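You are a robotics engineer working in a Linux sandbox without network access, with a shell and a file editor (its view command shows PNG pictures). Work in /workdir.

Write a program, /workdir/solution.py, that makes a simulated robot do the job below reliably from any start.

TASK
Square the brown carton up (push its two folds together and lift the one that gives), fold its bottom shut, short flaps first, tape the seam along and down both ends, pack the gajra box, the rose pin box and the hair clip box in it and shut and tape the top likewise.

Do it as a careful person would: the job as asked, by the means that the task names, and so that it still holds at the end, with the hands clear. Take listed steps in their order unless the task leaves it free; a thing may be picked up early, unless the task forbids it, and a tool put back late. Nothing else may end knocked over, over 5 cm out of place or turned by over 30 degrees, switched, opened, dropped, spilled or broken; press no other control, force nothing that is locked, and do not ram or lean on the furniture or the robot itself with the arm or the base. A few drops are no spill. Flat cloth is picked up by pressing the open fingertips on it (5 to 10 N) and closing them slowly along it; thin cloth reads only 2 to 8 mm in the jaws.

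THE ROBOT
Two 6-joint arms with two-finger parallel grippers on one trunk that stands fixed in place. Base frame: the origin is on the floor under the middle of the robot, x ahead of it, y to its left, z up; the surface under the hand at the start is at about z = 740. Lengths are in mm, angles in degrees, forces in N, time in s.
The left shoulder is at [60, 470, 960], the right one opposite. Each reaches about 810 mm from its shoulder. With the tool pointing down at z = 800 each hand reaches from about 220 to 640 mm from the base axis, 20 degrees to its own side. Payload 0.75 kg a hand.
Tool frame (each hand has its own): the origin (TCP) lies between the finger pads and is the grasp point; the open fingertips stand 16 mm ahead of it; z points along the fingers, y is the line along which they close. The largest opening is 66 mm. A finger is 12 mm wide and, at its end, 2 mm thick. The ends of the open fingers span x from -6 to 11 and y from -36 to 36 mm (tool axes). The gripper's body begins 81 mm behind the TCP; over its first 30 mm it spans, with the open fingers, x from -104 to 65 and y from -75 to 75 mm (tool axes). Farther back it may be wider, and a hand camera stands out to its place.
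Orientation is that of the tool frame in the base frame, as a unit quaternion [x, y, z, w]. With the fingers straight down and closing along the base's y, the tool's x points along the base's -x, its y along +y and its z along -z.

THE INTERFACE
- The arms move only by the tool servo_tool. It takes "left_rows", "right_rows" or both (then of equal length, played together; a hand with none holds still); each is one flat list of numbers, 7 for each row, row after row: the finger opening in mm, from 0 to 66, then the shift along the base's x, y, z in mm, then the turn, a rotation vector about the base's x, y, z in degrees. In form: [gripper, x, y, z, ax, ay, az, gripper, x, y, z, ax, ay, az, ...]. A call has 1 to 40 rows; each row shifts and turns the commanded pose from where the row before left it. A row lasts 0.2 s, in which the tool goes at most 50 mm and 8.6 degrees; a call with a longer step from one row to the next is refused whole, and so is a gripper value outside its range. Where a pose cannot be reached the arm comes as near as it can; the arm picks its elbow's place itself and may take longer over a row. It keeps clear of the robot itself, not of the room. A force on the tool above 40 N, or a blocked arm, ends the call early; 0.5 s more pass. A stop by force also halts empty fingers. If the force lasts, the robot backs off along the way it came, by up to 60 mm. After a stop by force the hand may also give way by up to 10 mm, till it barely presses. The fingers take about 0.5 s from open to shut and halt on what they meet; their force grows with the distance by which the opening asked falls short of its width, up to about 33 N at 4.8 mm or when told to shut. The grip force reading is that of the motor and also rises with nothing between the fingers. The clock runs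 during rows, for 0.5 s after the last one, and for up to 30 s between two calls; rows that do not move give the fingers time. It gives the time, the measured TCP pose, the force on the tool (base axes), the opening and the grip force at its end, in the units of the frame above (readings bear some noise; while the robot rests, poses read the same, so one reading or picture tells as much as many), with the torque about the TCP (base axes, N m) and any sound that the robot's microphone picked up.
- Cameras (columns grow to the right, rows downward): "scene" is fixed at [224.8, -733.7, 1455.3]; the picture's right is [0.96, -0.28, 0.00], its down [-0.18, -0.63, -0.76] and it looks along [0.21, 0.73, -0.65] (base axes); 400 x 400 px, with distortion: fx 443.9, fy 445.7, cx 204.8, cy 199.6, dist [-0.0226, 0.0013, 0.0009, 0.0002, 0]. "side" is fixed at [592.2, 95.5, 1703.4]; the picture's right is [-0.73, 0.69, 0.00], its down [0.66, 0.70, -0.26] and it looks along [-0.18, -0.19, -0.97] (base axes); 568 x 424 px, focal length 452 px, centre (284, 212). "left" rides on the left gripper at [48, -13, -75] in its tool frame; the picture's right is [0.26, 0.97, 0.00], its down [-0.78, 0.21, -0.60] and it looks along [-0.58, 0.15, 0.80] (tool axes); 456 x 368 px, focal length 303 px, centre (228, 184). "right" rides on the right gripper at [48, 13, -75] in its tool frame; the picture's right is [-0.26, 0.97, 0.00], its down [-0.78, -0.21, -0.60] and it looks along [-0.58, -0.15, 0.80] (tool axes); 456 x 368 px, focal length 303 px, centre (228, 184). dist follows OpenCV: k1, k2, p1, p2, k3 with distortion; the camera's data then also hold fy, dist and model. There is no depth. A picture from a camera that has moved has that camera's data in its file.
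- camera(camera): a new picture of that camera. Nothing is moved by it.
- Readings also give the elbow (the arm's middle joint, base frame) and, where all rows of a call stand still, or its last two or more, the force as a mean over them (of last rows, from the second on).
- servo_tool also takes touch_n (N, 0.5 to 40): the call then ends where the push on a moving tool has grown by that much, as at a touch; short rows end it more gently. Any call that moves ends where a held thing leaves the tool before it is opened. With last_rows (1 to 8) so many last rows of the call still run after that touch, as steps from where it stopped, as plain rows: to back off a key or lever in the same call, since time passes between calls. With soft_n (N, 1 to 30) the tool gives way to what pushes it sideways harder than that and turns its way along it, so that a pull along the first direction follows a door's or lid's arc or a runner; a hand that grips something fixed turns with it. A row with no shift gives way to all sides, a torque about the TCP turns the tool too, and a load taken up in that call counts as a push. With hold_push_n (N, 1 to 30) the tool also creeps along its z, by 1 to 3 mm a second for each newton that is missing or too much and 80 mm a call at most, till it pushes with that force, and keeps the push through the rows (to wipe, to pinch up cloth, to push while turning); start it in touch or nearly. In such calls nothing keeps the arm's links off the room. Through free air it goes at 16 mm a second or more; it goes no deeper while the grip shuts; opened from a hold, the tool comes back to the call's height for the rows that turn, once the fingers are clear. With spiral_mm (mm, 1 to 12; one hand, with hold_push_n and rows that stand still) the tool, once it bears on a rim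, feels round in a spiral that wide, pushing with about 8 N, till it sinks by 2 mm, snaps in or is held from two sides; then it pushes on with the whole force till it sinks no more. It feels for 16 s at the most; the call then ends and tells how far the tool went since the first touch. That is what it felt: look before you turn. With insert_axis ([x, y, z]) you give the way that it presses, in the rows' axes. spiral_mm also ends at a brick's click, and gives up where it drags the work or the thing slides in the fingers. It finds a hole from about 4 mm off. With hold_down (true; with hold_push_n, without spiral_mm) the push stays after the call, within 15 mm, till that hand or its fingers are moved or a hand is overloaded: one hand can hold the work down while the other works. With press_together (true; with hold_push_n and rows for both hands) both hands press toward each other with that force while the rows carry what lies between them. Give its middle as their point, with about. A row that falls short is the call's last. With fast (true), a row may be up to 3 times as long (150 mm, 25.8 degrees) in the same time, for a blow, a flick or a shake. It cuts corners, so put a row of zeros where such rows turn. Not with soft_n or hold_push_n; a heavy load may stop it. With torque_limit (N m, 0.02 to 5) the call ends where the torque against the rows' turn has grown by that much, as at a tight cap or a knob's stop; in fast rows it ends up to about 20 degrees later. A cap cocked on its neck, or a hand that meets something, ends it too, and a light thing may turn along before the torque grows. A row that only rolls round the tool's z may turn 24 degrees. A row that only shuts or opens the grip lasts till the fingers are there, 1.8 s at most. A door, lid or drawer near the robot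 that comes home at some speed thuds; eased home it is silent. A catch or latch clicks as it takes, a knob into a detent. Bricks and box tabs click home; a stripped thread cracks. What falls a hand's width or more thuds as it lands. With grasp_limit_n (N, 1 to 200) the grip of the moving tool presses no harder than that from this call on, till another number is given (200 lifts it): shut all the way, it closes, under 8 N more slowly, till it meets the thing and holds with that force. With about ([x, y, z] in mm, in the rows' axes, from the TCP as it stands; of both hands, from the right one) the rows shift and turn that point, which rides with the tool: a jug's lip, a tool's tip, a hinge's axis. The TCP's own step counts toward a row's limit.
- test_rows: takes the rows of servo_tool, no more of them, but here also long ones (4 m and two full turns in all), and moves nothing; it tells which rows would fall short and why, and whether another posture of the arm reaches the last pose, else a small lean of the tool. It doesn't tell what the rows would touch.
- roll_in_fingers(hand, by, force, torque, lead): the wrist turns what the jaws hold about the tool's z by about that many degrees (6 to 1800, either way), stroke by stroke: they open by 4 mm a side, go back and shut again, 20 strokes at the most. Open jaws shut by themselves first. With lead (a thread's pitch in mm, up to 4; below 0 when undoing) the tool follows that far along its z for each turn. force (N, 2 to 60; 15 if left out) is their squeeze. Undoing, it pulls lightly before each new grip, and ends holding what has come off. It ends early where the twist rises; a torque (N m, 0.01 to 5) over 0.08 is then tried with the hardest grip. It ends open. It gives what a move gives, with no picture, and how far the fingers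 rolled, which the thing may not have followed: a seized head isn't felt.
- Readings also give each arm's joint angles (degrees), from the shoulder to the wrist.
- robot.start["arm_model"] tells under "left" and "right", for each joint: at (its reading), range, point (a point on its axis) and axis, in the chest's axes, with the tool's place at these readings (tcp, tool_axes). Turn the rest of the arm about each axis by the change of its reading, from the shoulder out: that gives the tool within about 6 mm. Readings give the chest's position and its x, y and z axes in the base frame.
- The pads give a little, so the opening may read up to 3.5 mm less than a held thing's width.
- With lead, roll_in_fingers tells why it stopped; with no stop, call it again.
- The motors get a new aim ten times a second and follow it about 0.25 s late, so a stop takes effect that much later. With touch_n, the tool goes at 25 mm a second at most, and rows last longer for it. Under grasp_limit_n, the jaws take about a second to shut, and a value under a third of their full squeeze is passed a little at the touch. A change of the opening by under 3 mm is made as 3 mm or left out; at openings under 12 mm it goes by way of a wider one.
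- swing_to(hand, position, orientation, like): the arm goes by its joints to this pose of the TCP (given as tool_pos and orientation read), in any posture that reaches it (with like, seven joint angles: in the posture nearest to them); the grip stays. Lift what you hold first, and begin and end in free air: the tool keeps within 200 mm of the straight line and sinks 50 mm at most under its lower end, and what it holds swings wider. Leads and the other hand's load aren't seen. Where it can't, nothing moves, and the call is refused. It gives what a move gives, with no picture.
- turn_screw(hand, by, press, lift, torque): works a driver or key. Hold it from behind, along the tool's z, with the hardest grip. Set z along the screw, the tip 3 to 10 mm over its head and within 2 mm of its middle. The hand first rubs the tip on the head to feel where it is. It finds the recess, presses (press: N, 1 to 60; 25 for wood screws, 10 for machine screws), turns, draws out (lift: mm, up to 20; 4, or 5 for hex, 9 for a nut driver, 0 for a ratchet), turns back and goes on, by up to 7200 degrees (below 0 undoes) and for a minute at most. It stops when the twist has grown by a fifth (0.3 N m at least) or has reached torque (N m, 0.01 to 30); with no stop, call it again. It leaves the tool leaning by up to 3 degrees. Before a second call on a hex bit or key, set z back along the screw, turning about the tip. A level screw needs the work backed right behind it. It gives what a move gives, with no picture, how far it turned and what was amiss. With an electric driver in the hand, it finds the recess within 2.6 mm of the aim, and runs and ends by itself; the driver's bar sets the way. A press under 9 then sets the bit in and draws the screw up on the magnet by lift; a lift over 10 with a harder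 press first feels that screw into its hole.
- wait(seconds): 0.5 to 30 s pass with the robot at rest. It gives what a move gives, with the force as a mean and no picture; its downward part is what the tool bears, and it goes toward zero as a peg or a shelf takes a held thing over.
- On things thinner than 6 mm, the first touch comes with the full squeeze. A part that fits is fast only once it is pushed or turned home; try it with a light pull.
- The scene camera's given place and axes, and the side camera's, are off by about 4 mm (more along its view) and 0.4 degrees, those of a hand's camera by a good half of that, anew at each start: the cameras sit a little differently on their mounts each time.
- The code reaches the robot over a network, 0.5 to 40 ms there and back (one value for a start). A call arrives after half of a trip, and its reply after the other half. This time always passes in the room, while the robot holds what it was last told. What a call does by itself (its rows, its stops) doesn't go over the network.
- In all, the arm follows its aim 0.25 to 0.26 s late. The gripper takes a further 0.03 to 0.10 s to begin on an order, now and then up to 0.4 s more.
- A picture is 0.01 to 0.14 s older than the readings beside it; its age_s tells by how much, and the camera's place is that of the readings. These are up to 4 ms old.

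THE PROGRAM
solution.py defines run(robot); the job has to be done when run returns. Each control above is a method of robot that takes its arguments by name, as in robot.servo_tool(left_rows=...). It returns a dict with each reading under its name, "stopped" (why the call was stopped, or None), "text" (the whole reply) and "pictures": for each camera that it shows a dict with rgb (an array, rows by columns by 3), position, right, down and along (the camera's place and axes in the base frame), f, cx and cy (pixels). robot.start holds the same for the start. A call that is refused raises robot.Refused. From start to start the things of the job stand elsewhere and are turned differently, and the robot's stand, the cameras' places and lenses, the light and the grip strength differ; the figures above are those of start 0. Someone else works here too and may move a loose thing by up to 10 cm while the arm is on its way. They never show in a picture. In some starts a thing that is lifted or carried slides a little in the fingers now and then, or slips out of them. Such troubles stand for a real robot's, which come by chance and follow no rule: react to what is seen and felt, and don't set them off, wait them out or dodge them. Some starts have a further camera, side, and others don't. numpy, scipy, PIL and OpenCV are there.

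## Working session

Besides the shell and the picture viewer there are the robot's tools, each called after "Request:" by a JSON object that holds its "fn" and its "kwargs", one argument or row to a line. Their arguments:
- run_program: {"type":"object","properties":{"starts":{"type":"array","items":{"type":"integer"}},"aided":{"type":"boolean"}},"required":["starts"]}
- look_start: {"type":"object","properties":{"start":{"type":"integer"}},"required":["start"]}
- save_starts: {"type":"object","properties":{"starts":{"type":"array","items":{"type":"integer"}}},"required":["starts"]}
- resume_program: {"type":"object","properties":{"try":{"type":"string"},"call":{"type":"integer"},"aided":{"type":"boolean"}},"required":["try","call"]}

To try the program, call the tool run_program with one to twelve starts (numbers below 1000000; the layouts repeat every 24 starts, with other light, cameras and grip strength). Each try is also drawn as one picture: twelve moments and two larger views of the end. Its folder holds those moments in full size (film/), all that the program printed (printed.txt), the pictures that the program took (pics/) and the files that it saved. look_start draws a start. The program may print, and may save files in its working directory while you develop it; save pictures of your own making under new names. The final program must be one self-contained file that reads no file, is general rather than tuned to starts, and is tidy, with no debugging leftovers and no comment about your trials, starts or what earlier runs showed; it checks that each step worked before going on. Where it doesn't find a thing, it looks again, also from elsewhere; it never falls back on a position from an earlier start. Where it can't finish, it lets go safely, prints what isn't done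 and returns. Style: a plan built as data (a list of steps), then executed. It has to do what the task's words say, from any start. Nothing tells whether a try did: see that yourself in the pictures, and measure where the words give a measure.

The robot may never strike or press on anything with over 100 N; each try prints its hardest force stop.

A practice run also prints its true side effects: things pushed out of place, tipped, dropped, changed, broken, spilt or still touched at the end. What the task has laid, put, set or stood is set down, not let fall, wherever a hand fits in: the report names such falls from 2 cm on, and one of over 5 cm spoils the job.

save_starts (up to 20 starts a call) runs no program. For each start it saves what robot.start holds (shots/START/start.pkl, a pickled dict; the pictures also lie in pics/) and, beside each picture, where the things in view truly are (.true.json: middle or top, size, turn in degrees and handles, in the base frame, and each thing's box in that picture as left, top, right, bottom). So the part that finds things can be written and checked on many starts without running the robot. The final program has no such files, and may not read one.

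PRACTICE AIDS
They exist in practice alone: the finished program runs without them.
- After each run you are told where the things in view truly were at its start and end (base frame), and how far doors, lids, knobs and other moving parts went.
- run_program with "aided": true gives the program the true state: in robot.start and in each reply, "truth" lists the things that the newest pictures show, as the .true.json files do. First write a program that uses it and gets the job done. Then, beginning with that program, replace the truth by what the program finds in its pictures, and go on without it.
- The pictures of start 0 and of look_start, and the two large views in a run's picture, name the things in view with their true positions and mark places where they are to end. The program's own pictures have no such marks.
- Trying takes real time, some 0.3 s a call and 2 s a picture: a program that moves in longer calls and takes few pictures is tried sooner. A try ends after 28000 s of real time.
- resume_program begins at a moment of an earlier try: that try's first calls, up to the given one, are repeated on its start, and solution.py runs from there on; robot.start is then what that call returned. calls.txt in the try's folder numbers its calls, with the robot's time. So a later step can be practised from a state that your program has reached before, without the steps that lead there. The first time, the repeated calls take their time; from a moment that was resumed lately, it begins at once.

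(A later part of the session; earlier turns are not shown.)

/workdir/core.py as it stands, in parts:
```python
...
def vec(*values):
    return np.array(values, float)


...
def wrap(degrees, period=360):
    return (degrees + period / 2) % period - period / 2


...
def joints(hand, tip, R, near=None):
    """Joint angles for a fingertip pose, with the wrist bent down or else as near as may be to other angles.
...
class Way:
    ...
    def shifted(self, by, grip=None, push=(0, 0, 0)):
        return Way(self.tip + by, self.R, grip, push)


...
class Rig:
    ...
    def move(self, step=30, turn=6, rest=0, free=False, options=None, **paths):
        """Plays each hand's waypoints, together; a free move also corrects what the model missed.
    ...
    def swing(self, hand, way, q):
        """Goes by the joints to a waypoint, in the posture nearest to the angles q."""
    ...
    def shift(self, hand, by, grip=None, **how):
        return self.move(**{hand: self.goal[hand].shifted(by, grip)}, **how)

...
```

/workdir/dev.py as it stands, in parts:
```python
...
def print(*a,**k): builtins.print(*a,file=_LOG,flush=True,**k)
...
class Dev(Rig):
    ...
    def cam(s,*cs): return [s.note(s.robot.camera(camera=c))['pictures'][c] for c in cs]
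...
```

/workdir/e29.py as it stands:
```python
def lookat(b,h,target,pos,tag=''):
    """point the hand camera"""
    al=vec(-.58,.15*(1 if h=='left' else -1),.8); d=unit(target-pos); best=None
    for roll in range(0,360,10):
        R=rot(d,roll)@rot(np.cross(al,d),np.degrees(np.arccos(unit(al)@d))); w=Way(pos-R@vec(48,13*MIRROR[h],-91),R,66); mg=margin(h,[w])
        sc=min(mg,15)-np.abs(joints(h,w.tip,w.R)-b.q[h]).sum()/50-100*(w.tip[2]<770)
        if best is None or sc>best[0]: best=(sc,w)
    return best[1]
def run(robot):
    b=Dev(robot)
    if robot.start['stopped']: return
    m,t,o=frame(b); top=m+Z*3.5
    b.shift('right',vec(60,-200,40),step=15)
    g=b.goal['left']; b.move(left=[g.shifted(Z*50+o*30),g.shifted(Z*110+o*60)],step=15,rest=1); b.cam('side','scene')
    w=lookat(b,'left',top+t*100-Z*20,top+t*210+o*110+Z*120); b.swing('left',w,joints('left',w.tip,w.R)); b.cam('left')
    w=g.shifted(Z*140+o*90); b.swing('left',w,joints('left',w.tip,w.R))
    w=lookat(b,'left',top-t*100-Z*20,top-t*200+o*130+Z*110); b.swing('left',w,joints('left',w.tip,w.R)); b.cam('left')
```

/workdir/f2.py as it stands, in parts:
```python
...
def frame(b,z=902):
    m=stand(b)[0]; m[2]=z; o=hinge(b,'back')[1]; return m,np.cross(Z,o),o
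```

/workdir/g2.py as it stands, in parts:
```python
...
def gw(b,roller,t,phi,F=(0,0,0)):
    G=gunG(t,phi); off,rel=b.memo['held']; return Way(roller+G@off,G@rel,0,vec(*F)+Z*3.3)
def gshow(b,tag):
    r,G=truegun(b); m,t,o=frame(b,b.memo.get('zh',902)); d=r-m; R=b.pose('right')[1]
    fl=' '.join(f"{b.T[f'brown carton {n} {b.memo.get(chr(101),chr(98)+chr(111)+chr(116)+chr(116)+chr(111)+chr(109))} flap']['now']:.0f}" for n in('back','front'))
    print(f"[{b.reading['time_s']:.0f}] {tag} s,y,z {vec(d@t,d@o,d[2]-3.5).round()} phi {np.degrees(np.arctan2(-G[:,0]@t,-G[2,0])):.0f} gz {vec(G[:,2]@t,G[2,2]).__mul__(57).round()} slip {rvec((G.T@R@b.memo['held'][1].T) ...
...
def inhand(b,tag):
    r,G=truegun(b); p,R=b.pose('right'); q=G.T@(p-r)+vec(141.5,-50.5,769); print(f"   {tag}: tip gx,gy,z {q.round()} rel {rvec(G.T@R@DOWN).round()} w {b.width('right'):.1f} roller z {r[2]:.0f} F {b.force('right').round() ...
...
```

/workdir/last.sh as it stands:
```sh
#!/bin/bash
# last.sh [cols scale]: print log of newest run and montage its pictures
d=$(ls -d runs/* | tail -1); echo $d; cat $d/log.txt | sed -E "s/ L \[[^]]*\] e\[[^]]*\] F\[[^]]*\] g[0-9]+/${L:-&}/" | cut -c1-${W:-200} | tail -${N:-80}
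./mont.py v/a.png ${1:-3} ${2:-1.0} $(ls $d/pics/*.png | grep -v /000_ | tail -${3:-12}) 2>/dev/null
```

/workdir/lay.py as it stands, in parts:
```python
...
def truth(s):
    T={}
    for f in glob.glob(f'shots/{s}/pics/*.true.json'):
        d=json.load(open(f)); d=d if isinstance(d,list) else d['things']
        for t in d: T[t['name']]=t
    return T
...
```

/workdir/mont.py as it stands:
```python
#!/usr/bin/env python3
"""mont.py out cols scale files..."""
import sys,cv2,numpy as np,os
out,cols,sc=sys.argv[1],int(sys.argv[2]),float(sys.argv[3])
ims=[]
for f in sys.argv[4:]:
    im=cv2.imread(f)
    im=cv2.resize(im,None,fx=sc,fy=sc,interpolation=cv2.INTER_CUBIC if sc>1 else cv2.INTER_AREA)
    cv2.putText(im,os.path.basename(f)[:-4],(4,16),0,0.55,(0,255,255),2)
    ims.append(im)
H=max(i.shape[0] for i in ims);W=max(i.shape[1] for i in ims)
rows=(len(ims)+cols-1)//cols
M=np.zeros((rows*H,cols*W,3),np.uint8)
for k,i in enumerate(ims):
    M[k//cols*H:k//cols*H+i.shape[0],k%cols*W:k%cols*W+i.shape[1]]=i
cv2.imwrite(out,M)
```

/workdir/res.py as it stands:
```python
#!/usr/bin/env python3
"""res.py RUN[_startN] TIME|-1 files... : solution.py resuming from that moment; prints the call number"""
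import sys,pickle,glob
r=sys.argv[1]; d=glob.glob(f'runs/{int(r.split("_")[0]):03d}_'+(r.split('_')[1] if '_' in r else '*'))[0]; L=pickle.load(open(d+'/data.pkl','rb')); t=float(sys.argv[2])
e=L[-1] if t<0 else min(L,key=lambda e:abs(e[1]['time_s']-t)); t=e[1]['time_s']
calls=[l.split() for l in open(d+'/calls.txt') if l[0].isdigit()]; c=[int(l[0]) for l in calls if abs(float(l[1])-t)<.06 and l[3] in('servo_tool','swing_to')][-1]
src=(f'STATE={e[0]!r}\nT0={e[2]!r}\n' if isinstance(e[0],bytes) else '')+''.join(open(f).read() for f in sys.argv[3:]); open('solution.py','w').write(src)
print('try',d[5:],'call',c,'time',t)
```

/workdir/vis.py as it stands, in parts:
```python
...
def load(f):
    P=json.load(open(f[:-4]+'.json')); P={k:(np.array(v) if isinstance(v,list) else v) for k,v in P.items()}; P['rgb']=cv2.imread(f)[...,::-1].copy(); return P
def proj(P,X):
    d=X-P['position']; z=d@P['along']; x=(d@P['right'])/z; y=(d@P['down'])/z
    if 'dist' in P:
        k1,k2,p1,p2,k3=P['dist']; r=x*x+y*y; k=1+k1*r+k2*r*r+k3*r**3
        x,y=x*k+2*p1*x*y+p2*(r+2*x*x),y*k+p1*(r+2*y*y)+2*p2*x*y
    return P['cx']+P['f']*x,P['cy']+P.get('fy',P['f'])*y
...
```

View /workdir/v/a.png

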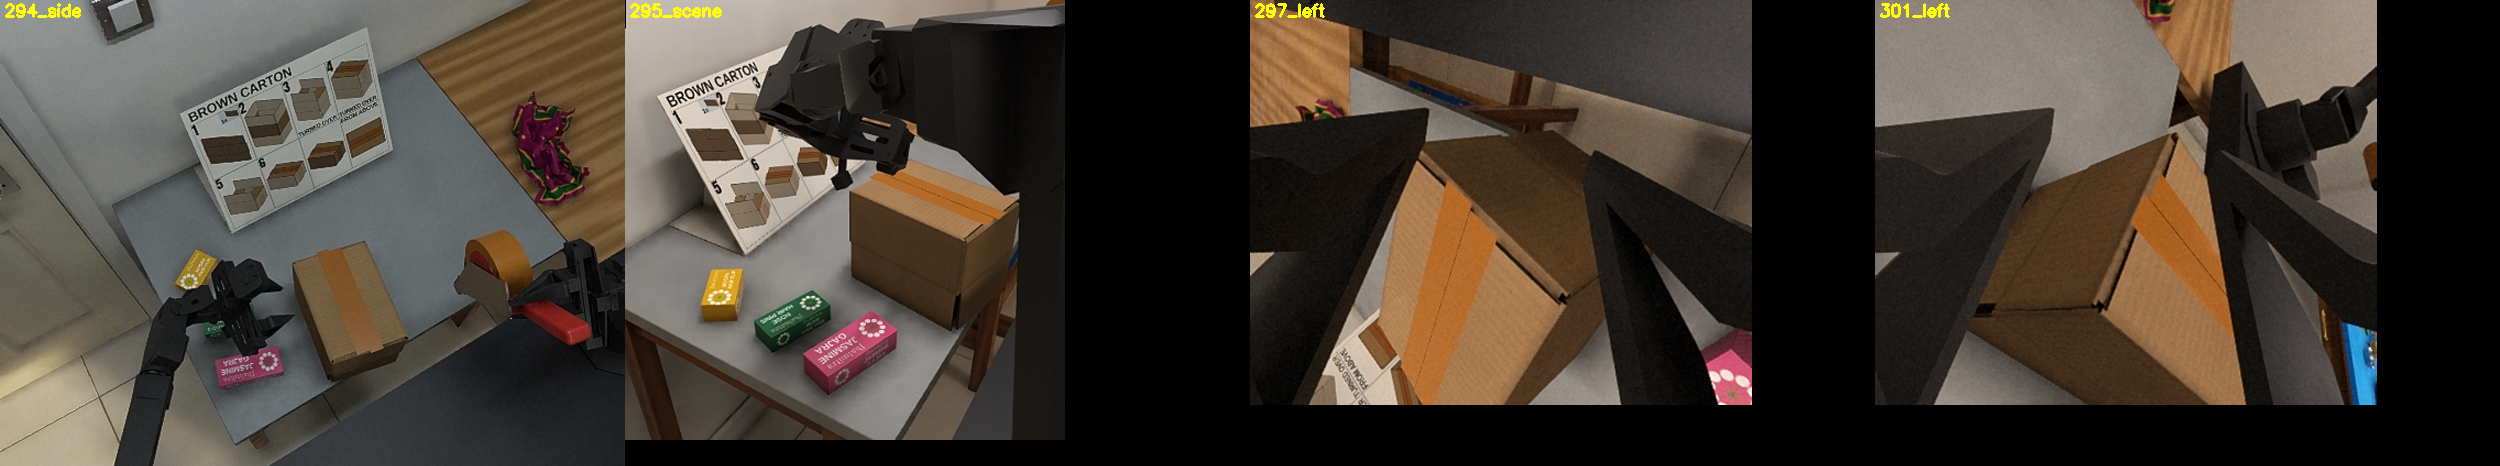

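```bash
cd /workdir
cat > e30.py <<'E'
def run(robot):
    b=Dev(robot)
    if robot.start['stopped']: return
    b.cam('side'); inhand(b,'now'); m,t,o=frame(b); top=m+Z*3.5
    def W(s,z,phi,F=(0,0,0)): return gw(b,top+t*s+Z*z,t,phi,F)
    def go(tag,*ws,cams=('side',),**k):
        ok=b.move(right=list(ws),rest=2,**{'step':4,'turn':3,**k}); b.cam(*cams); gshow(b,tag)
        if not ok: raise Trouble
    g=b.goal['right']; b.swing('right',g.shifted(Z*30+t*40,0,Z*3.3),wrap(b.q['right']*vec(1,1,1,1,-1,1)+vec(0,0,0,180,0,180))); b.cam('side'); inhand(b,'now')
    go('ready',W(-132,20,-10),W(-132,-45,-10),step=10,free=1,cams=['side']); inhand(b,'now')
    for s in(-112,-104,-96,-88):
        go('wall',W(s,-48,-10))
    go('up',W(-88,-25,-10))
    go('up',W(-90,-5,-10))
    go('edge',W(-96,12,-8),W(-102,22,-5))
    go('over',W(-90,20,5),W(-75,6,15))
    go('top',W(-10,5,25)); go('top',W(80,5,40),cams=['side'])
    go('edge',W(97,6,50),W(101,0,55),W(100,-10,55))
    go('down',W(95,-25,55)); go('down',W(92,-45,55)); go('down',W(92,-60,55))
    go('cut',W(92,-60,35),cams=['side'])
    go('away',W(150,-40,40),W(160,60,40),step=8,cams=['side','scene'])
    b.shift('right',vec(60,-200,40),step=15)
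    g=b.goal['left']; b.move(left=[g.shifted(Z*50+o*30),g.shifted(Z*110+o*60)],step=15,rest=1); b.cam('side')
    w=lookat(b,'left',top+t*100-Z*20,top+t*210+o*110+Z*120); b.swing('left',w,joints('left',w.tip,w.R)); b.cam('left')
    w=g.shifted(Z*140+o*90); b.swing('left',w,joints('left',w.tip,w.R))
    w=lookat(b,'left',top-t*100-Z*20,top-t*200+o*130+Z*110); b.swing('left',w,joints('left',w.tip,w.R)); b.cam('left')
E
sed -n '1,9p' e29.py | sed '/^def run/,$d' >> g2.py
python3 res.py 55 -1 core.py dev.py f2.py g2.py e30.py
```

```text
try 055_start12 call 203 time 484.7
```

Request:
{"fn": "resume_program", "kwargs": {
  "try": "055_start12",
  "call": 203,
  "aided": true
}}

```text
start 12: the program ran to its end; ended at 564 s after 49 calls; force stops 0; side effects: tape gun is still touched; picture: runs/059_start12/film.png
truly, at the start (base frame, mm): brown carton middle [443.0, -66.0, 742.0], turned -90.0 degrees; gajra box middle [363.0, 180.0, 758.0], turned 73.0 degrees; brown carton inside top [403.0, -66.0, 813.0], turned -90.0 degrees; rose pin box middle [469.0, 170.0, 755.0], turned 72.0 degrees; hair clip box middle [594.0, 182.0, 757.0], turned -57.0 degrees; brown carton back bottom flap middle [362.0, -206.0, 751.0], turned to 0.0 degrees (shut 90.0, open 0.0); brown carton front bottom flap middle [362.0, -66.0, 742.0], turned to 0.0 degrees (shut 90.0, open 0.0); brown carton left bottom flap middle [366.0, -36.0, 748.0], turned to 0.0 degrees (shut 90.0, open 0.0); brown carton back wall middle [443.0, -206.0, 751.0], turned to 178.0 degrees (shut 90.0, open 0.0); brown carton left wall middle [443.0, -36.0, 748.0], turned to 2.0 degrees (shut 90.0, open 0.0); brown carton back top flap middle [524.0, -206.0, 751.0], turned to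 0.0 degrees (shut 90.0, open 0.0); brown carton front top flap middle [524.0, -66.0, 742.0], turned to 0.0 degrees (shut 90.0, open 0.0); brown carton left top flap middle [520.0, -36.0, 748.0], turned to 0.0 degrees (shut 90.0, open 0.0); red tape gun middle [462.0, -437.0, 769.0], turned 2.0 degrees
truly, at the end (base frame, mm): brown carton middle [329.0, -111.0, 856.0], turned -10.0 degrees; gajra box middle [363.0, 180.0, 758.0], turned 73.0 degrees; brown carton inside top [341.0, -40.0, 896.0], turned -10.0 degrees; rose pin box middle [469.0, 170.0, 755.0], turned 72.0 degrees; hair clip box middle [594.0, 182.0, 757.0], turned -57.0 degrees; red tape gun middle [180.0, -167.0, 1144.0], turned -2.0 degrees; brown carton right bottom flap middle [409.0, -50.0, 898.0], turned to 89.7 degrees (shut 90.0, open 0.0); brown carton right wall middle [444.0, -58.0, 856.0], turned to 87.6 degrees (shut 90.0, open 0.0); brown carton back bottom flap middle [353.0, -5.0, 902.0], turned to 90.0 degrees (shut 90.0, open 0.0); brown carton back wall middle [359.0, 30.0, 856.0], turned to 92.4 degrees (shut 90.0, open 0.0); brown carton right top flap middle [444.0, -58.0, 779.0], turned to -0.4 degrees (shut 90.0, open 0.0); brown carton front bottom flap middle [335.0, -76.0, 903.0], turned to 89.2 degrees (shut 90.0, open 0.0); brown carton back top flap middle [359.0, 30.0, 775.0], turned to 0.3 degrees (shut 90.0, open 0.0); brown carton left bottom flap middle [278.0, -31.0, 898.0], turned to 89.7 degrees (shut 90.0, open 0.0); brown carton left wall middle [244.0, -23.0, 856.0], turned to 87.6 degrees (shut 90.0, open 0.0); carton leaflet middle [742.0, -136.0, 873.0], turned -90.0 degrees
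truly, parts that move: brown carton back bottom flap turns from 90 (shut) to 0 (open) degrees: 0 at the start, 0 to 90 on the way, 90 at the end; brown carton front bottom flap turns from 90 (shut) to 0 (open) degrees: 0 at the start, 0 to 89.3 on the way, 89.2 at the end; brown carton left bottom flap turns from 90 (shut) to 0 (open) degrees: 0 at the start, 0 to 89.7 on the way, 89.7 at the end; brown carton back wall turns from 90 (shut) to 0 (open) degrees: 178 at the start, 92.4 to 178 on the way, 92.4 at the end; brown carton left wall turns from 90 (shut) to 0 (open) degrees: 2 at the start, 2 to 87.6 on the way, 87.6 at the end; brown carton back top flap turns from 90 (shut) to 0 (open) degrees: 0 at the start, 0 to 0.5 on the way, 0.3 at the end; brown carton front top flap turns from 90 (shut) to 0 (open) degrees: 0 at the start, 0 to 0 on the way, 0 at the end; brown carton left top flap turns from 90 (shut) to 0 (open) degrees: 0 at the start, -1.2 to 0 on the way, -1.2 at the end
```

```bash
cd /workdir && ./last.sh 3 1.1 3
```

```text
runs/059_start12
   now: tip gx,gy,z [-58.  -6. 748.] rel [-11.  -4. 177.] w 19.4 roller z 958 F [-4. -3. -5.]
   now: tip gx,gy,z [-55. -20. 744.] rel [-15.  -1. 178.] w 18.3 roller z 983 F [ 6.  2. -4.]
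[495] ready s,y,z [-129.    0.  -45.] phi -11 gz [ 1. -0.] slip [ 1. -0. -1.] F [-0.  0. -3.] FL [-1.  1. 24.] flaps 90 89 m [347. -32.] 170 
   now: tip gx,gy,z [-59. -20. 744.] rel [-14.   0. 178.] w 18.3 roller z 860 F [-0.  0. -3.]
[497] wall s,y,z [-115.   -2.  -56.] phi -10 gz [0. 1.] slip [-0. -0.  0.] F [ 6.  2. -5.] FL [-1.  2. 24.] flaps 90 89 m [347. -32.] 170 
[498] wall s,y,z [-116.   -5.  -58.] phi -9 gz [1. 1.] slip [-0. -0.  1.] F [ 7.  2. -4.] FL [-1.  1. 24.] flaps 90 89 m [347. -32.] 170 
[500] wall s,y,z [-115.   -6.  -58.] phi -8 gz [ 1. -0.] slip [-1.  1.  2.] F [ 8.  1. -5.] FL [-1.  2. 24.] flaps 90 89 m [347. -32.] 170 
[501] wall s,y,z [-115.   -6.  -58.] phi -7 gz [ 2. -1.] slip [-0.  2.  2.] F [ 9.  1. -5.] FL [-1.  1. 24.] flaps 90 89 m [347. -32.] 170 
   HEARD rip
[503] up s,y,z [-116.   -3.  -37.] phi -6 gz [ 1. -1.] slip [-1.  2.  3.] F [ 5. -1. -7.] FL [-1.  2. 24.] flaps 90 89 m [347. -32.] 170 
   HEARD rip
[505] up s,y,z [-115.   -2.  -18.] phi -7 gz [ 2. -1.] slip [-1.  2.  2.] F [ 4. -0. -7.] FL [-1.  1. 24.] flaps 90 89 m [347. -32.] 170 
[508] edge s,y,z [-106.    8.   12.] phi -4 gz [ 0. -2.] slip [0. 2. 2.] F [ 1.  0. -6.] FL [-1.  1. 22.] flaps 90 89 m [347. -32.] 170 
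   HEARD rip
[514] over s,y,z [-80.   5.  12.] phi 17 gz [-2. -2.] slip [-1.  2.  2.] F [3. 2. 2.] FL [-1.  1. 22.] flaps 90 89 m [347. -32.] 170 
   HEARD rip, rip, rip, rip
[520] top s,y,z [-12.   3.  12.] phi 27 gz [-4. -0.] slip [-4.  2.  2.] F [3. 2. 1.] FL [-1.  1. 23.] flaps 90 89 m [347. -32.] 170 
   HEARD rip, rip, rip, rip
[528] top s,y,z [91.  8. 11.] phi 41 gz [-6. -0.] slip [-5.  4.  1.] F [ 1.  1. -1.] FL [-1.  2. 23.] flaps 90 89 m [347. -32.] 170 
   HEARD rip
[534] edge s,y,z [121.  11. -15.] phi 55 gz [-8.  2.] slip [-6.  6.  0.] F [ 0.  0. -2.] FL [-1.  1. 23.] flaps 90 89 m [347. -32.] 170 
[536] down s,y,z [118.  11. -30.] phi 55 gz [-8.  2.] slip [-6.  6.  0.] F [-0.  0. -3.] FL [-1.  1. 23.] flaps 90 89 m [347. -32.] 170 
[538] down s,y,z [119.  11. -51.] phi 54 gz [-8.  2.] slip [-6.  6. -0.] F [-1.  0. -2.] FL [-1.  1. 23.] flaps 90 89 m [347. -32.] 170 
[540] down s,y,z [119.  11. -69.] phi 54 gz [-8.  2.] slip [-6.  6. -1.] F [-1.  1. -2.] FL [-1.  2. 23.] flaps 90 89 m [347. -32.] 170 
   HEARD snap
[544] cut s,y,z [126.  11. -64.] phi 34 gz [-8. -0.] slip [-5.  4. -0.] F [-5.  1. -4.] FL [-1.  1. 22.] flaps 90 89 m [347. -32.] 170 
[550] away s,y,z [180.  10.  55.] phi 39 gz [-7. -0.] slip [-5.  6. -1.] F [ 0.  0. -6.] FL [-1.  1. 24.] flaps 90 89 m [347. -32.] 170 
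   margin right [ 150. -162. 1179.] [ 95.  -7. 117.  62. -24. -96.] -> [ 73. -50. 139.  10.   9. -49.] -58
   SHORT right row 14 (row 14: joint 6 at its end (1 is at the shoulder); short by 7.0 mm and 0.0 degrees)
```

View /workdir/v/a.png

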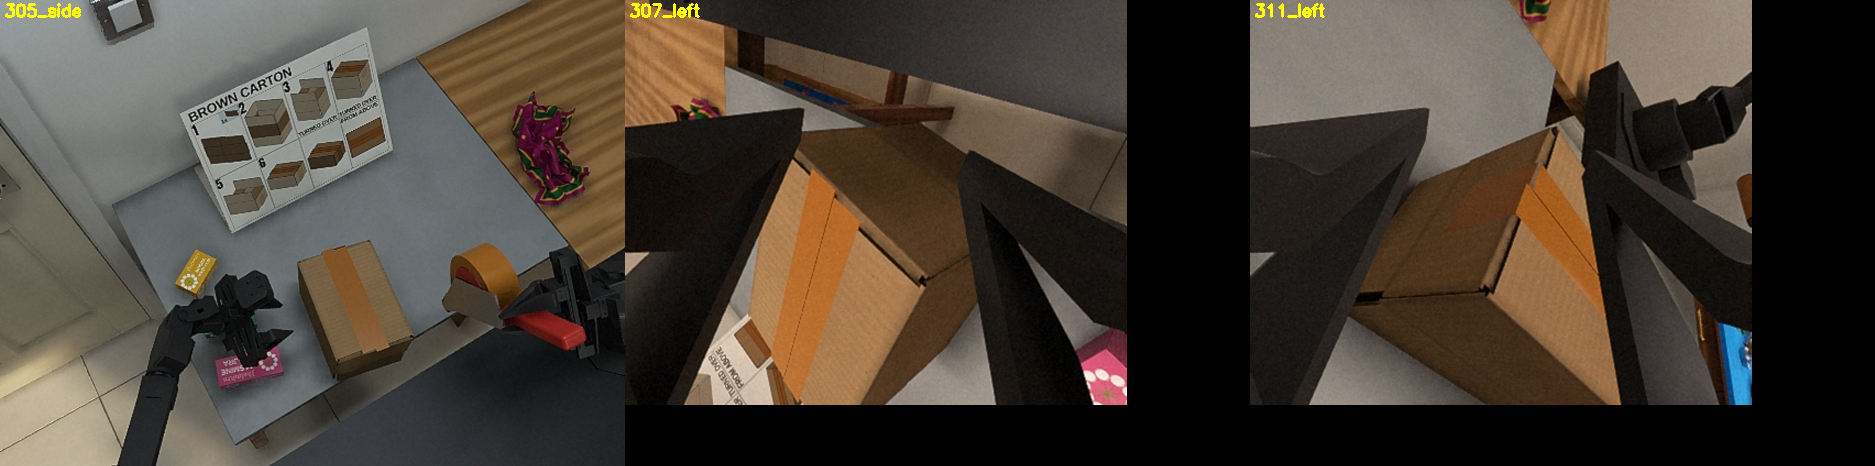

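```bash
cd /workdir
python3 - <<'E'
from vis import *
import glob
ims=[]
for s in (0,2,4,5,8,12,15,19):
    P=load(f'shots/{s}/pics/000_side.png'); im=P['rgb'].copy()
    for (x,z,c) in((160,833,(255,0,0)),(160,760,(0,255,0))):
        for y in range(-600,601,40):
            u,v=proj(P,np.array([x,y,z])); cv2.circle(im,(int(u),int(v)),1,c,-1)
    ims.append(im[...,::-1])
cv2.imwrite('v/a.png',np.vstack([np.hstack(ims[:4]),np.hstack(ims[4:])]))
E
```

```text
(no output)
```

View /workdir/v/a.png

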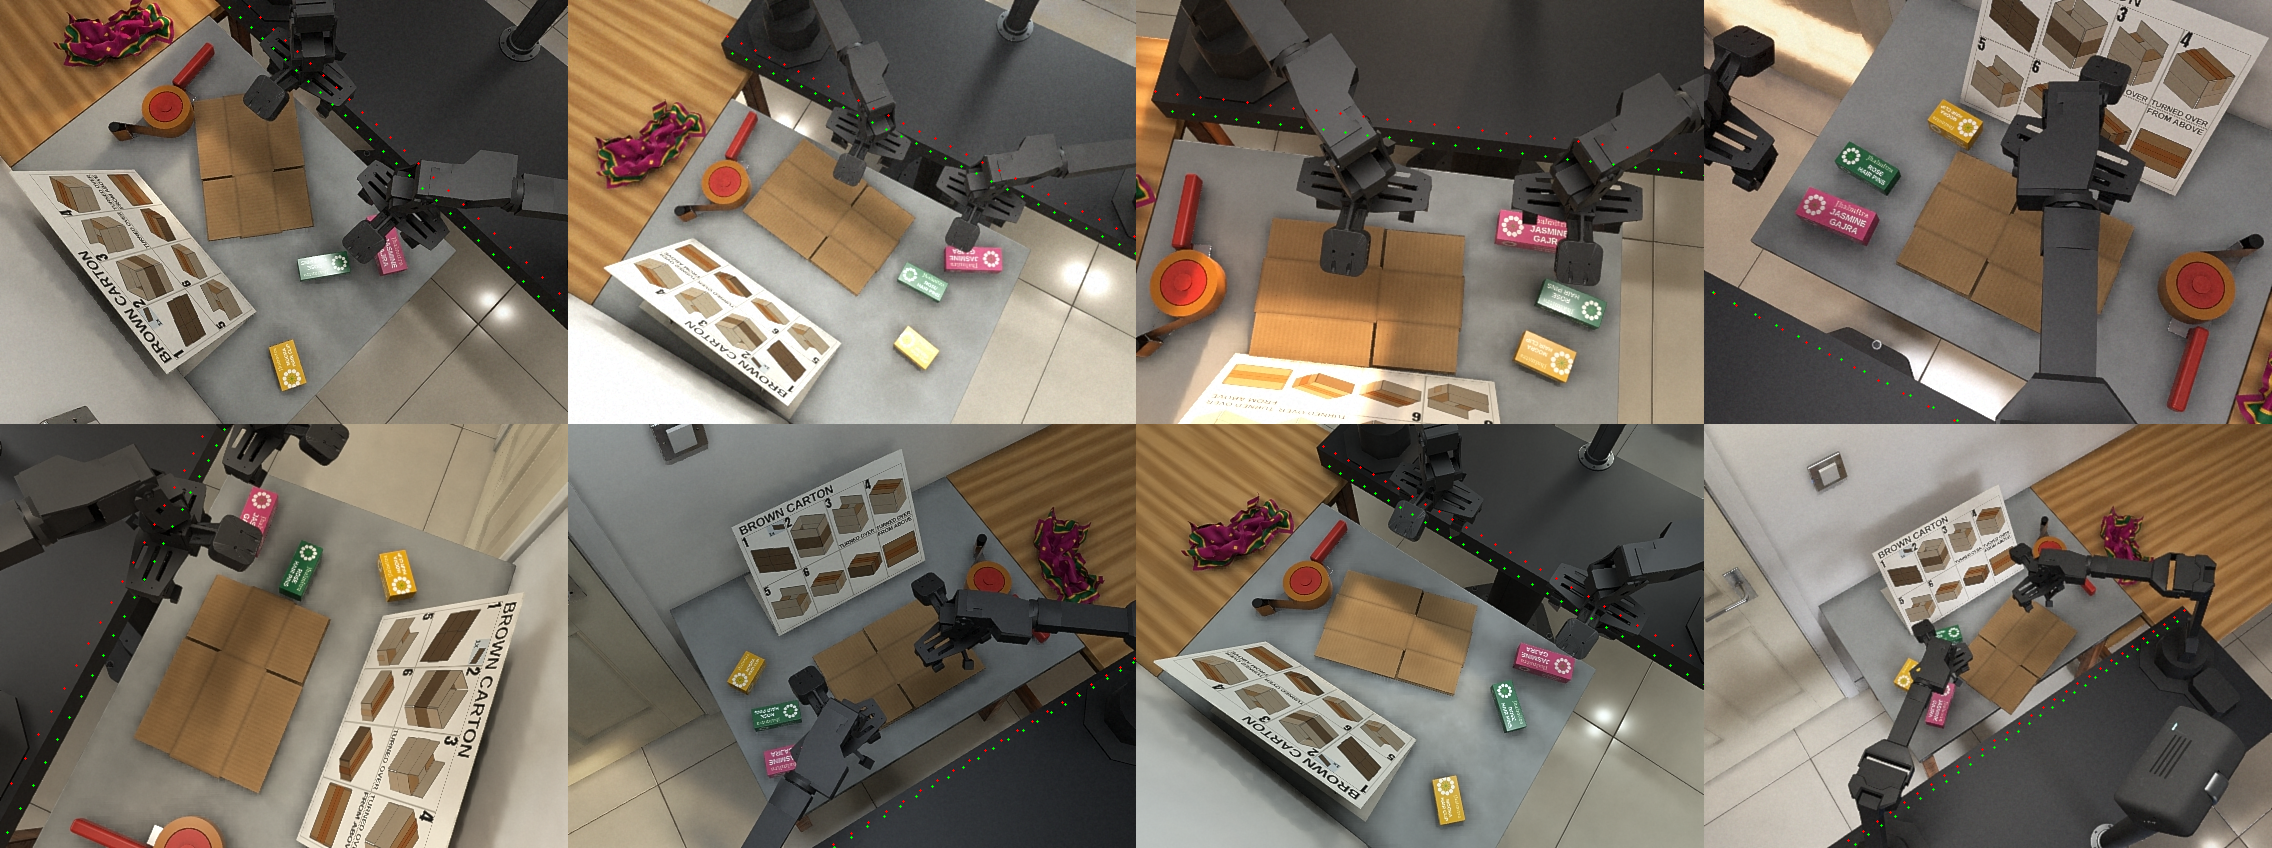

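```bash
cd /workdir && cat > e31.py <<'E'
def run(robot):
    b=Dev(robot)
    if robot.start['stopped']: return
    b.cam('side'); inhand(b,'now'); m,t,o=frame(b); top=m+Z*3.5
    def W(s,z,phi,y=0): return gw(b,top+t*s+Z*z+o*y,t,phi)
    def go(tag,*ws,cams=('side',),**k):
        ok=b.move(right=list(ws),rest=2,**{'step':5,'turn':3,**k}); b.cam(*cams); gshow(b,tag)
        if not ok: raise Trouble
    g=b.goal['right']; b.swing('right',g.shifted(Z*30+t*40,0,Z*3.3),wrap(b.q['right']*vec(1,1,1,1,-1,1)+vec(0,0,0,180,0,180))); b.cam('side'); inhand(b,'now')
    go('ready',W(-90,40,10,-35),step=10,free=1); inhand(b,'now')
    for y in(-35,-27,-20,-13):
        go('down',W(-90,35,10,y),W(-90,5,10,y)); go(f'roll {y}',W(-50,5,10,y)); b.move(right=W(-50,35,10,y),step=10)
    go('top',W(30,35,25),W(30,5,25)); go('top',W(80,5,45)); inhand(b,'now')
    go('edge',W(97,6,55),W(103,0,62),W(100,-10,65))
    go('down',W(90,-15,65)); go('down',W(85,-35,65)); go('down',W(85,-52,65))
    go('cut',W(90,-52,45)); go('cut',W(90,-52,35))
    go('away',W(150,-40,45),W(160,60,45),step=8)
    g=b.goal['left']; b.move(left=[g.shifted(Z*50+o*30),g.shifted(Z*110+o*60)],step=15,rest=1); b.cam('side')
    b.move(right=W(60,110,30,-100),step=10)
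    w=lookat(b,'left',top+t*100-Z*20,top+t*210+o*130+Z*120); b.swing('left',w,joints('left',w.tip,w.R)); b.cam('left')
E
python3 res.py 55 -1 core.py dev.py f2.py g2.py e31.py
```

```text
try 055_start12 call 203 time 484.7
```

Request:
{"fn": "resume_program", "kwargs": {
  "try": "055_start12",
  "call": 203,
  "aided": true
}}

```text
start 12: the program ran to its end; ended at 566 s after 50 calls; force stops 0; side effects: tape gun is still touched; picture: runs/060_start12/film.png
truly, at the start (base frame, mm): brown carton middle [443.0, -66.0, 742.0], turned -90.0 degrees; gajra box middle [363.0, 180.0, 758.0], turned 73.0 degrees; brown carton inside top [403.0, -66.0, 813.0], turned -90.0 degrees; rose pin box middle [469.0, 170.0, 755.0], turned 72.0 degrees; hair clip box middle [594.0, 182.0, 757.0], turned -57.0 degrees; brown carton back bottom flap middle [362.0, -206.0, 751.0], turned to 0.0 degrees (shut 90.0, open 0.0); brown carton front bottom flap middle [362.0, -66.0, 742.0], turned to 0.0 degrees (shut 90.0, open 0.0); brown carton left bottom flap middle [366.0, -36.0, 748.0], turned to 0.0 degrees (shut 90.0, open 0.0); brown carton back wall middle [443.0, -206.0, 751.0], turned to 178.0 degrees (shut 90.0, open 0.0); brown carton left wall middle [443.0, -36.0, 748.0], turned to 2.0 degrees (shut 90.0, open 0.0); brown carton back top flap middle [524.0, -206.0, 751.0], turned to 0.0 degrees (shut 90.0, open 0.0); brown carton front top flap middle [524.0, -66.0, 742.0], turned to 0.0 degrees (shut 90.0, open 0.0); brown carton left top flap middle [520.0, -36.0, 748.0], turned to 0.0 degrees (shut 90.0, open 0.0); red tape gun middle [462.0, -437.0, 769.0], turned 2.0 degrees
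truly, at the end (base frame, mm): brown carton middle [333.0, -102.0, 856.0], turned -10.0 degrees; gajra box middle [363.0, 180.0, 758.0], turned 73.0 degrees; brown carton inside top [345.0, -31.0, 896.0], turned -10.0 degrees; rose pin box middle [469.0, 170.0, 755.0], turned 72.0 degrees; hair clip box middle [594.0, 182.0, 757.0], turned -57.0 degrees; red tape gun middle [228.0, -102.0, 1166.0], turned -19.0 degrees; brown carton left bottom flap middle [282.0, -21.0, 898.0], turned to 89.7 degrees (shut 90.0, open 0.0); brown carton left wall middle [248.0, -14.0, 856.0], turned to 87.7 degrees (shut 90.0, open 0.0); brown carton back bottom flap middle [357.0, 4.0, 902.0], turned to 90.0 degrees (shut 90.0, open 0.0); brown carton back wall middle [363.0, 39.0, 856.0], turned to 92.3 degrees (shut 90.0, open 0.0); brown carton left top flap middle [247.0, -14.0, 779.0], turned to -1.2 degrees (shut 90.0, open 0.0); brown carton front bottom flap middle [339.0, -66.0, 903.0], turned to 89.2 degrees (shut 90.0, open 0.0); brown carton back top flap middle [363.0, 39.0, 775.0], turned to 0.5 degrees (shut 90.0, open 0.0); brown carton right bottom flap middle [413.0, -41.0, 898.0], turned to 89.7 degrees (shut 90.0, open 0.0)
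truly, parts that move: brown carton back bottom flap turns from 90 (shut) to 0 (open) degrees: 0 at the start, 0 to 90 on the way, 90 at the end; brown carton front bottom flap turns from 90 (shut) to 0 (open) degrees: 0 at the start, 0 to 89.3 on the way, 89.2 at the end; brown carton left bottom flap turns from 90 (shut) to 0 (open) degrees: 0 at the start, 0 to 89.7 on the way, 89.7 at the end; brown carton back wall turns from 90 (shut) to 0 (open) degrees: 178 at the start, 92.3 to 178 on the way, 92.3 at the end; brown carton left wall turns from 90 (shut) to 0 (open) degrees: 2 at the start, 2 to 87.7 on the way, 87.7 at the end; brown carton back top flap turns from 90 (shut) to 0 (open) degrees: 0 at the start, 0 to 0.5 on the way, 0.5 at the end; brown carton front top flap turns from 90 (shut) to 0 (open) degrees: 0 at the start, 0 to 0 on the way, 0 at the end; brown carton left top flap turns from 90 (shut) to 0 (open) degrees: 0 at the start, -1.2 to 0 on the way, -1.2 at the end
```

```bash
cd /workdir && ./last.sh 3 1.1 3 | sed -E 's/ FL .*//'
```

```text
runs/060_start12
   now: tip gx,gy,z [-58.  -6. 748.] rel [-11.  -4. 177.] w 19.4 roller z 958 F [-4. -3. -5.]
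   now: tip gx,gy,z [-55. -19. 748.] rel [-13.   1. 177.] w 19.4 roller z 983 F [ 6.  2. -4.]
[494] ready s,y,z [-86. -37.  32.] phi 9 gz [-0.  1.] slip [-0. -1. -0.] F [ 3.  3. -4.]
   now: tip gx,gy,z [-58. -18. 747.] rel [-11.   1. 177.] w 19.4 roller z 938 F [ 3.  3. -4.]
[496] down s,y,z [-88. -38.  11.] phi 11 gz [-1. -0.] slip [-1. -0. -0.] F [ 0.  0. -1.]
[499] roll -35 s,y,z [-47. -35.  11.] phi 10 gz [ 1. -1.] slip [ 1.  0. -1.] F [ 4.  2. -2.]
[504] down s,y,z [-88. -31.  11.] phi 10 gz [-1. -0.] slip [-1. -0. -1.] F [-0.  0. -2.]
[506] roll -27 s,y,z [-48. -31.  11.] phi 10 gz [-1. -0.] slip [-1. -0. -1.] F [ 3.  2. -2.]
[512] down s,y,z [-89. -24.  11.] phi 10 gz [-1. -0.] slip [-1. -0. -0.] F [ 0. -0. -3.]
[514] roll -20 s,y,z [-49. -23.  11.] phi 10 gz [-1. -0.] slip [-1. -0. -0.] F [ 4.  2. -3.]
[519] down s,y,z [-90. -17.  11.] phi 10 gz [-1. -0.] slip [-1. -0. -0.] F [ 1.  0. -3.]
[522] roll -13 s,y,z [-49. -14.  11.] phi 10 gz [-0. -1.] slip [-1.  0. -1.] F [ 3.  2. -2.]
[530] top s,y,z [37.  3. 11.] phi 25 gz [-4. -2.] slip [-3.  4. -1.] F [ 0.  0. -2.]
   HEARD rip
[536] top s,y,z [96.  8. 11.] phi 45 gz [-7. -1.] slip [-4.  6. -1.] F [ 1. -1. -2.]
   now: tip gx,gy,z [-45.  -5. 742.] rel [-21.  -7. 177.] w 18.8 roller z 917 F [ 1. -1. -2.]
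[541] edge s,y,z [112.   8.   3.] phi 66 gz [-2. -2.] slip [ 1.  2. -1.] F [-1.  1. -2.]
   HEARD snap, rip
[542] down s,y,z [114.  11.   2.] phi 66 gz [-4. -2.] slip [ 0.  2. -1.] F [-5.  1.  0.]
[544] down s,y,z [114.  14.   2.] phi 69 gz [-4. -2.] slip [-0.  0.  0.] F [-9.  2.  6.]
   HEARD rip
[546] down s,y,z [119. -20. -47.] phi 62 gz [ 8. -2.] slip [ 6. -9. -3.] F [-4.  1. -3.]
   HEARD snap
[549] cut s,y,z [121. -30. -52.] phi 42 gz [9. 4.] slip [  5. -10.  -3.] F [-5.  1. -7.]
[552] cut s,y,z [126. -29. -48.] phi 31 gz [8. 6.] slip [  5. -11.  -3.] F [-7.  1. -4.]
[558] away s,y,z [167. -14.  71.] phi 45 gz [5. 1.] slip [ 3. -4. -1.] F [ 0.  1. -6.]
   margin right [ 223.  -85. 1199.] [  98.   -5.  116.   68.  -33. -104.] -> [ 64. -29. 122.  40.   9. -69.] -7
   SHORT right row 18 (row 18: joint 6 at its end (1 is at the shoulder); short by 10.0 mm and 1.0 degrees)
```

View /workdir/v/a.png

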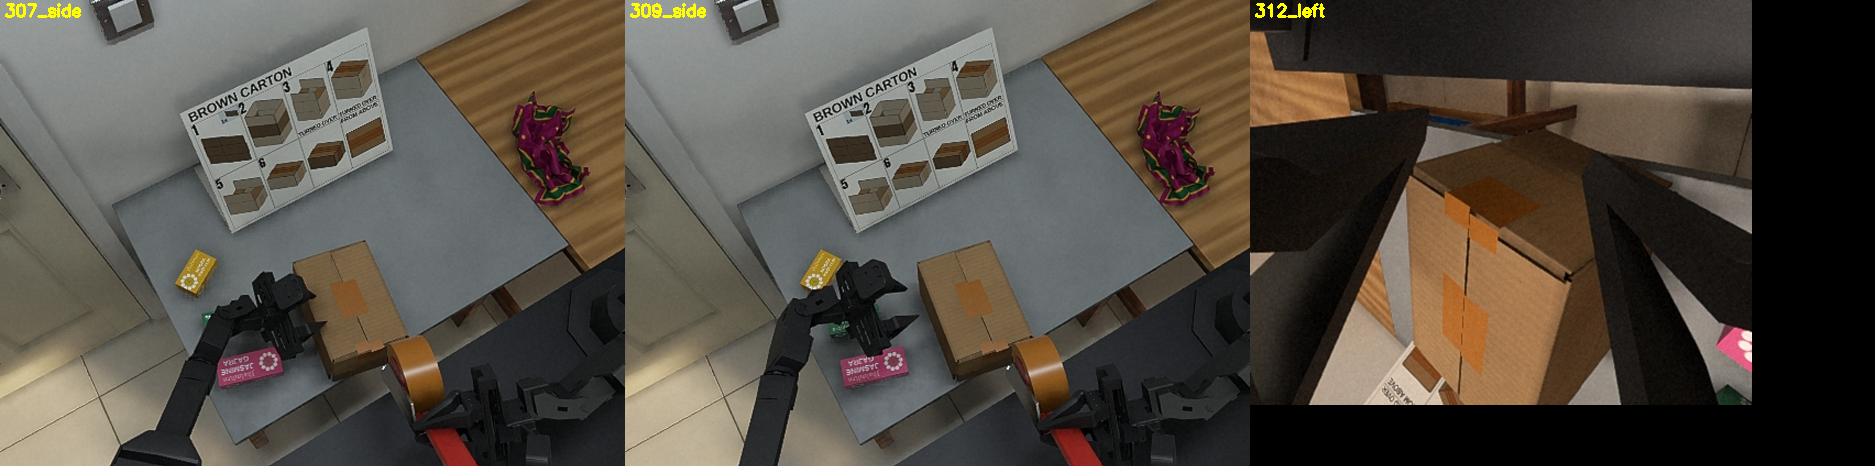

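Request:
{"fn": "save_starts", "kwargs": {
  "starts": [24,25,26,27,28,29,30,31,32,33,34,35,36,37,38,39,40,41,42,43]
}}

```text
shots/24: start.pkl, pics/000_scene.true.json, pics/000_right.true.json, pics/000_left.true.json, pics/000_side.true.json
shots/25: start.pkl, pics/000_scene.true.json, pics/000_right.true.json, pics/000_left.true.json, pics/000_side.true.json
shots/26: start.pkl, pics/000_scene.true.json, pics/000_right.true.json, pics/000_left.true.json, pics/000_side.true.json
shots/27: start.pkl, pics/000_scene.true.json, pics/000_right.true.json, pics/000_left.true.json, pics/000_side.true.json
shots/28: start.pkl, pics/000_scene.true.json, pics/000_right.true.json, pics/000_left.true.json, pics/000_side.true.json
shots/29: start.pkl, pics/000_scene.true.json, pics/000_right.true.json, pics/000_left.true.json, pics/000_side.true.json
shots/30: start.pkl, pics/000_scene.true.json, pics/000_right.true.json, pics/000_left.true.json, pics/000_side.true.json
shots/31: start.pkl, pics/000_scene.true.json, pics/000_right.true.json, pics/000_left.true.json, pics/000_side.true.json
shots/32: start.pkl, pics/000_scene.true.json, pics/000_right.true.json, pics/000_left.true.json, pics/000_side.true.json
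shots/33: start.pkl, pics/000_scene.true.json, pics/000_right.true.json, pics/000_left.true.json, pics/000_side.true.json
shots/34: start.pkl, pics/000_scene.true.json, pics/000_right.true.json, pics/000_left.true.json, pics/000_side.true.json
shots/35: start.pkl, pics/000_scene.true.json, pics/000_right.true.json, pics/000_left.true.json, pics/000_side.true.json
shots/36: start.pkl, pics/000_scene.true.json, pics/000_right.true.json, pics/000_left.true.json, pics/000_side.true.json
shots/37: start.pkl, pics/000_scene.true.json, pics/000_right.true.json, pics/000_left.true.json, pics/000_side.true.json
shots/38: start.pkl, pics/000_scene.true.json, pics/000_right.true.json, pics/000_left.true.json, pics/000_side.true.json
shots/39: start.pkl, pics/000_scene.true.json, pics/000_right.true.json, pics/000_left.true.json, pics/000_side.true.json
shots/40: start.pkl, pics/000_scene.true.json, pics/000_right.true.json, pics/000_left.true.json, pics/000_side.true.json
shots/41: start.pkl, pics/000_scene.true.json, pics/000_right.true.json, pics/000_left.true.json, pics/000_side.true.json
shots/42: start.pkl, pics/000_scene.true.json, pics/000_right.true.json, pics/000_left.true.json, pics/000_side.true.json
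shots/43: start.pkl, pics/000_scene.true.json, pics/000_right.true.json, pics/000_left.true.json, pics/000_side.true.json
```

Request:
{"fn": "save_starts", "kwargs": {
  "starts": [1044,2045,3046,4047,51048,61049,71050,81051,910052,110053,120054,130055,140056,150057,160058,170059,180060,190061,200062,210063]
}}

```text
shots/1044: start.pkl, pics/000_scene.true.json, pics/000_right.true.json, pics/000_left.true.json, pics/000_side.true.json
shots/2045: start.pkl, pics/000_scene.true.json, pics/000_right.true.json, pics/000_left.true.json, pics/000_side.true.json
shots/3046: start.pkl, pics/000_scene.true.json, pics/000_right.true.json, pics/000_left.true.json, pics/000_side.true.json
shots/4047: start.pkl, pics/000_scene.true.json, pics/000_right.true.json, pics/000_left.true.json, pics/000_side.true.json
shots/51048: start.pkl, pics/000_scene.true.json, pics/000_right.true.json, pics/000_left.true.json, pics/000_side.true.json
shots/61049: start.pkl, pics/000_scene.true.json, pics/000_right.true.json, pics/000_left.true.json, pics/000_side.true.json
shots/71050: start.pkl, pics/000_scene.true.json, pics/000_right.true.json, pics/000_left.true.json, pics/000_side.true.json
shots/81051: start.pkl, pics/000_scene.true.json, pics/000_right.true.json, pics/000_left.true.json, pics/000_side.true.json
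shots/910052: start.pkl, pics/000_scene.true.json, pics/000_right.true.json, pics/000_left.true.json, pics/000_side.true.json
shots/110053: start.pkl, pics/000_scene.true.json, pics/000_right.true.json, pics/000_left.true.json, pics/000_side.true.json
shots/120054: start.pkl, pics/000_scene.true.json, pics/000_right.true.json, pics/000_left.true.json, pics/000_side.true.json
shots/130055: start.pkl, pics/000_scene.true.json, pics/000_right.true.json, pics/000_left.true.json, pics/000_side.true.json
shots/140056: start.pkl, pics/000_scene.true.json, pics/000_right.true.json, pics/000_left.true.json, pics/000_side.true.json
shots/150057: start.pkl, pics/000_scene.true.json, pics/000_right.true.json, pics/000_left.true.json, pics/000_side.true.json
shots/160058: start.pkl, pics/000_scene.true.json, pics/000_right.true.json, pics/000_left.true.json, pics/000_side.true.json
shots/170059: start.pkl, pics/000_scene.true.json, pics/000_right.true.json, pics/000_left.true.json, pics/000_side.true.json
shots/180060: start.pkl, pics/000_scene.true.json, pics/000_right.true.json, pics/000_left.true.json, pics/000_side.true.json
shots/190061: start.pkl, pics/000_scene.true.json, pics/000_right.true.json, pics/000_left.true.json, pics/000_side.true.json
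shots/200062: start.pkl, pics/000_scene.true.json, pics/000_right.true.json, pics/000_left.true.json, pics/000_side.true.json
shots/210063: start.pkl, pics/000_scene.true.json, pics/000_right.true.json, pics/000_left.true.json, pics/000_side.true.json
```

```bash
cd /workdir && for d in shots/*; do [ -f $d/pics/000_side.png ] || echo -n "$d "; done; echo; ls shots | wc -l; python3 - <<'E'
from lay import *
import os
for s in (0,24,12,36,4,28):
    T=truth(s); print(s,[(n[:6],T[n]['centre'],T[n]['yaw']) for n in ('gajra box','rose pin box','hair clip box','red tape gun','brown carton') if n in T], [json.load(open(f'shots/{s}/pics/000_{c}.json'))['position'] for c in('side','scene')])
E
```

```text
64
0 [('gajra ', [310.0, 107.0, 758.0], 60.0), ('rose p', [439.0, 51.0, 755.0], -34.0), ('hair c', [628.0, 142.0, 757.0], -115.0), ('red ta', [416.0, -457.0, 769.0], 11.0)] [[592.2, 95.5, 1703.4], [224.8, -733.7, 1455.3]]
24 [('gajra ', [310.0, 107.0, 758.0], 60.0), ('rose p', [439.0, 51.0, 755.0], -34.0), ('hair c', [628.0, 142.0, 757.0], -115.0), ('red ta', [416.0, -457.0, 769.0], 11.0), ('brown ', [430.0, -172.0, 742.0], -125.0)] [[77.4, -256.0, 2048.1], [599.8, 376.0, 1561.6]]
12 [('gajra ', [363.0, 180.0, 758.0], 73.0), ('rose p', [469.0, 170.0, 755.0], 72.0), ('hair c', [594.0, 182.0, 757.0], -57.0), ('red ta', [462.0, -437.0, 769.0], 2.0), ('brown ', [443.0, -66.0, 742.0], -90.0)] [[57.8, 218.0, 2015.8], [85.6, 630.4, 1305.2]]
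36 [('gajra ', [363.0, 180.0, 758.0], 73.0), ('rose p', [469.0, 170.0, 755.0], 72.0), ('hair c', [594.0, 182.0, 757.0], -57.0), ('brown ', [443.0, -66.0, 742.0], -90.0)] [[578.0, -413.9, 2013.8], [213.5, -538.2, 1541.4]]
4 [('gajra ', [303.0, 68.0, 758.0], 88.0), ('rose p', [416.0, 136.0, 755.0], -105.0), ('hair c', [506.0, 98.0, 757.0], -107.0), ('red ta', [432.0, -499.0, 769.0], 3.0), ('brown ', [439.0, -140.0, 742.0], -88.0)] [[594.9, -87.9, 1716.4], [52.0, -757.1, 1849.5]]
28 [('gajra ', [303.0, 68.0, 758.0], 88.0), ('rose p', [416.0, 136.0, 755.0], -105.0), ('hair c', [506.0, 98.0, 757.0], -107.0), ('brown ', [439.0, -140.0, 742.0], -88.0)] [[561.8, -40.2, 1723.7], [61.3, -665.1, 1448.4]]
```

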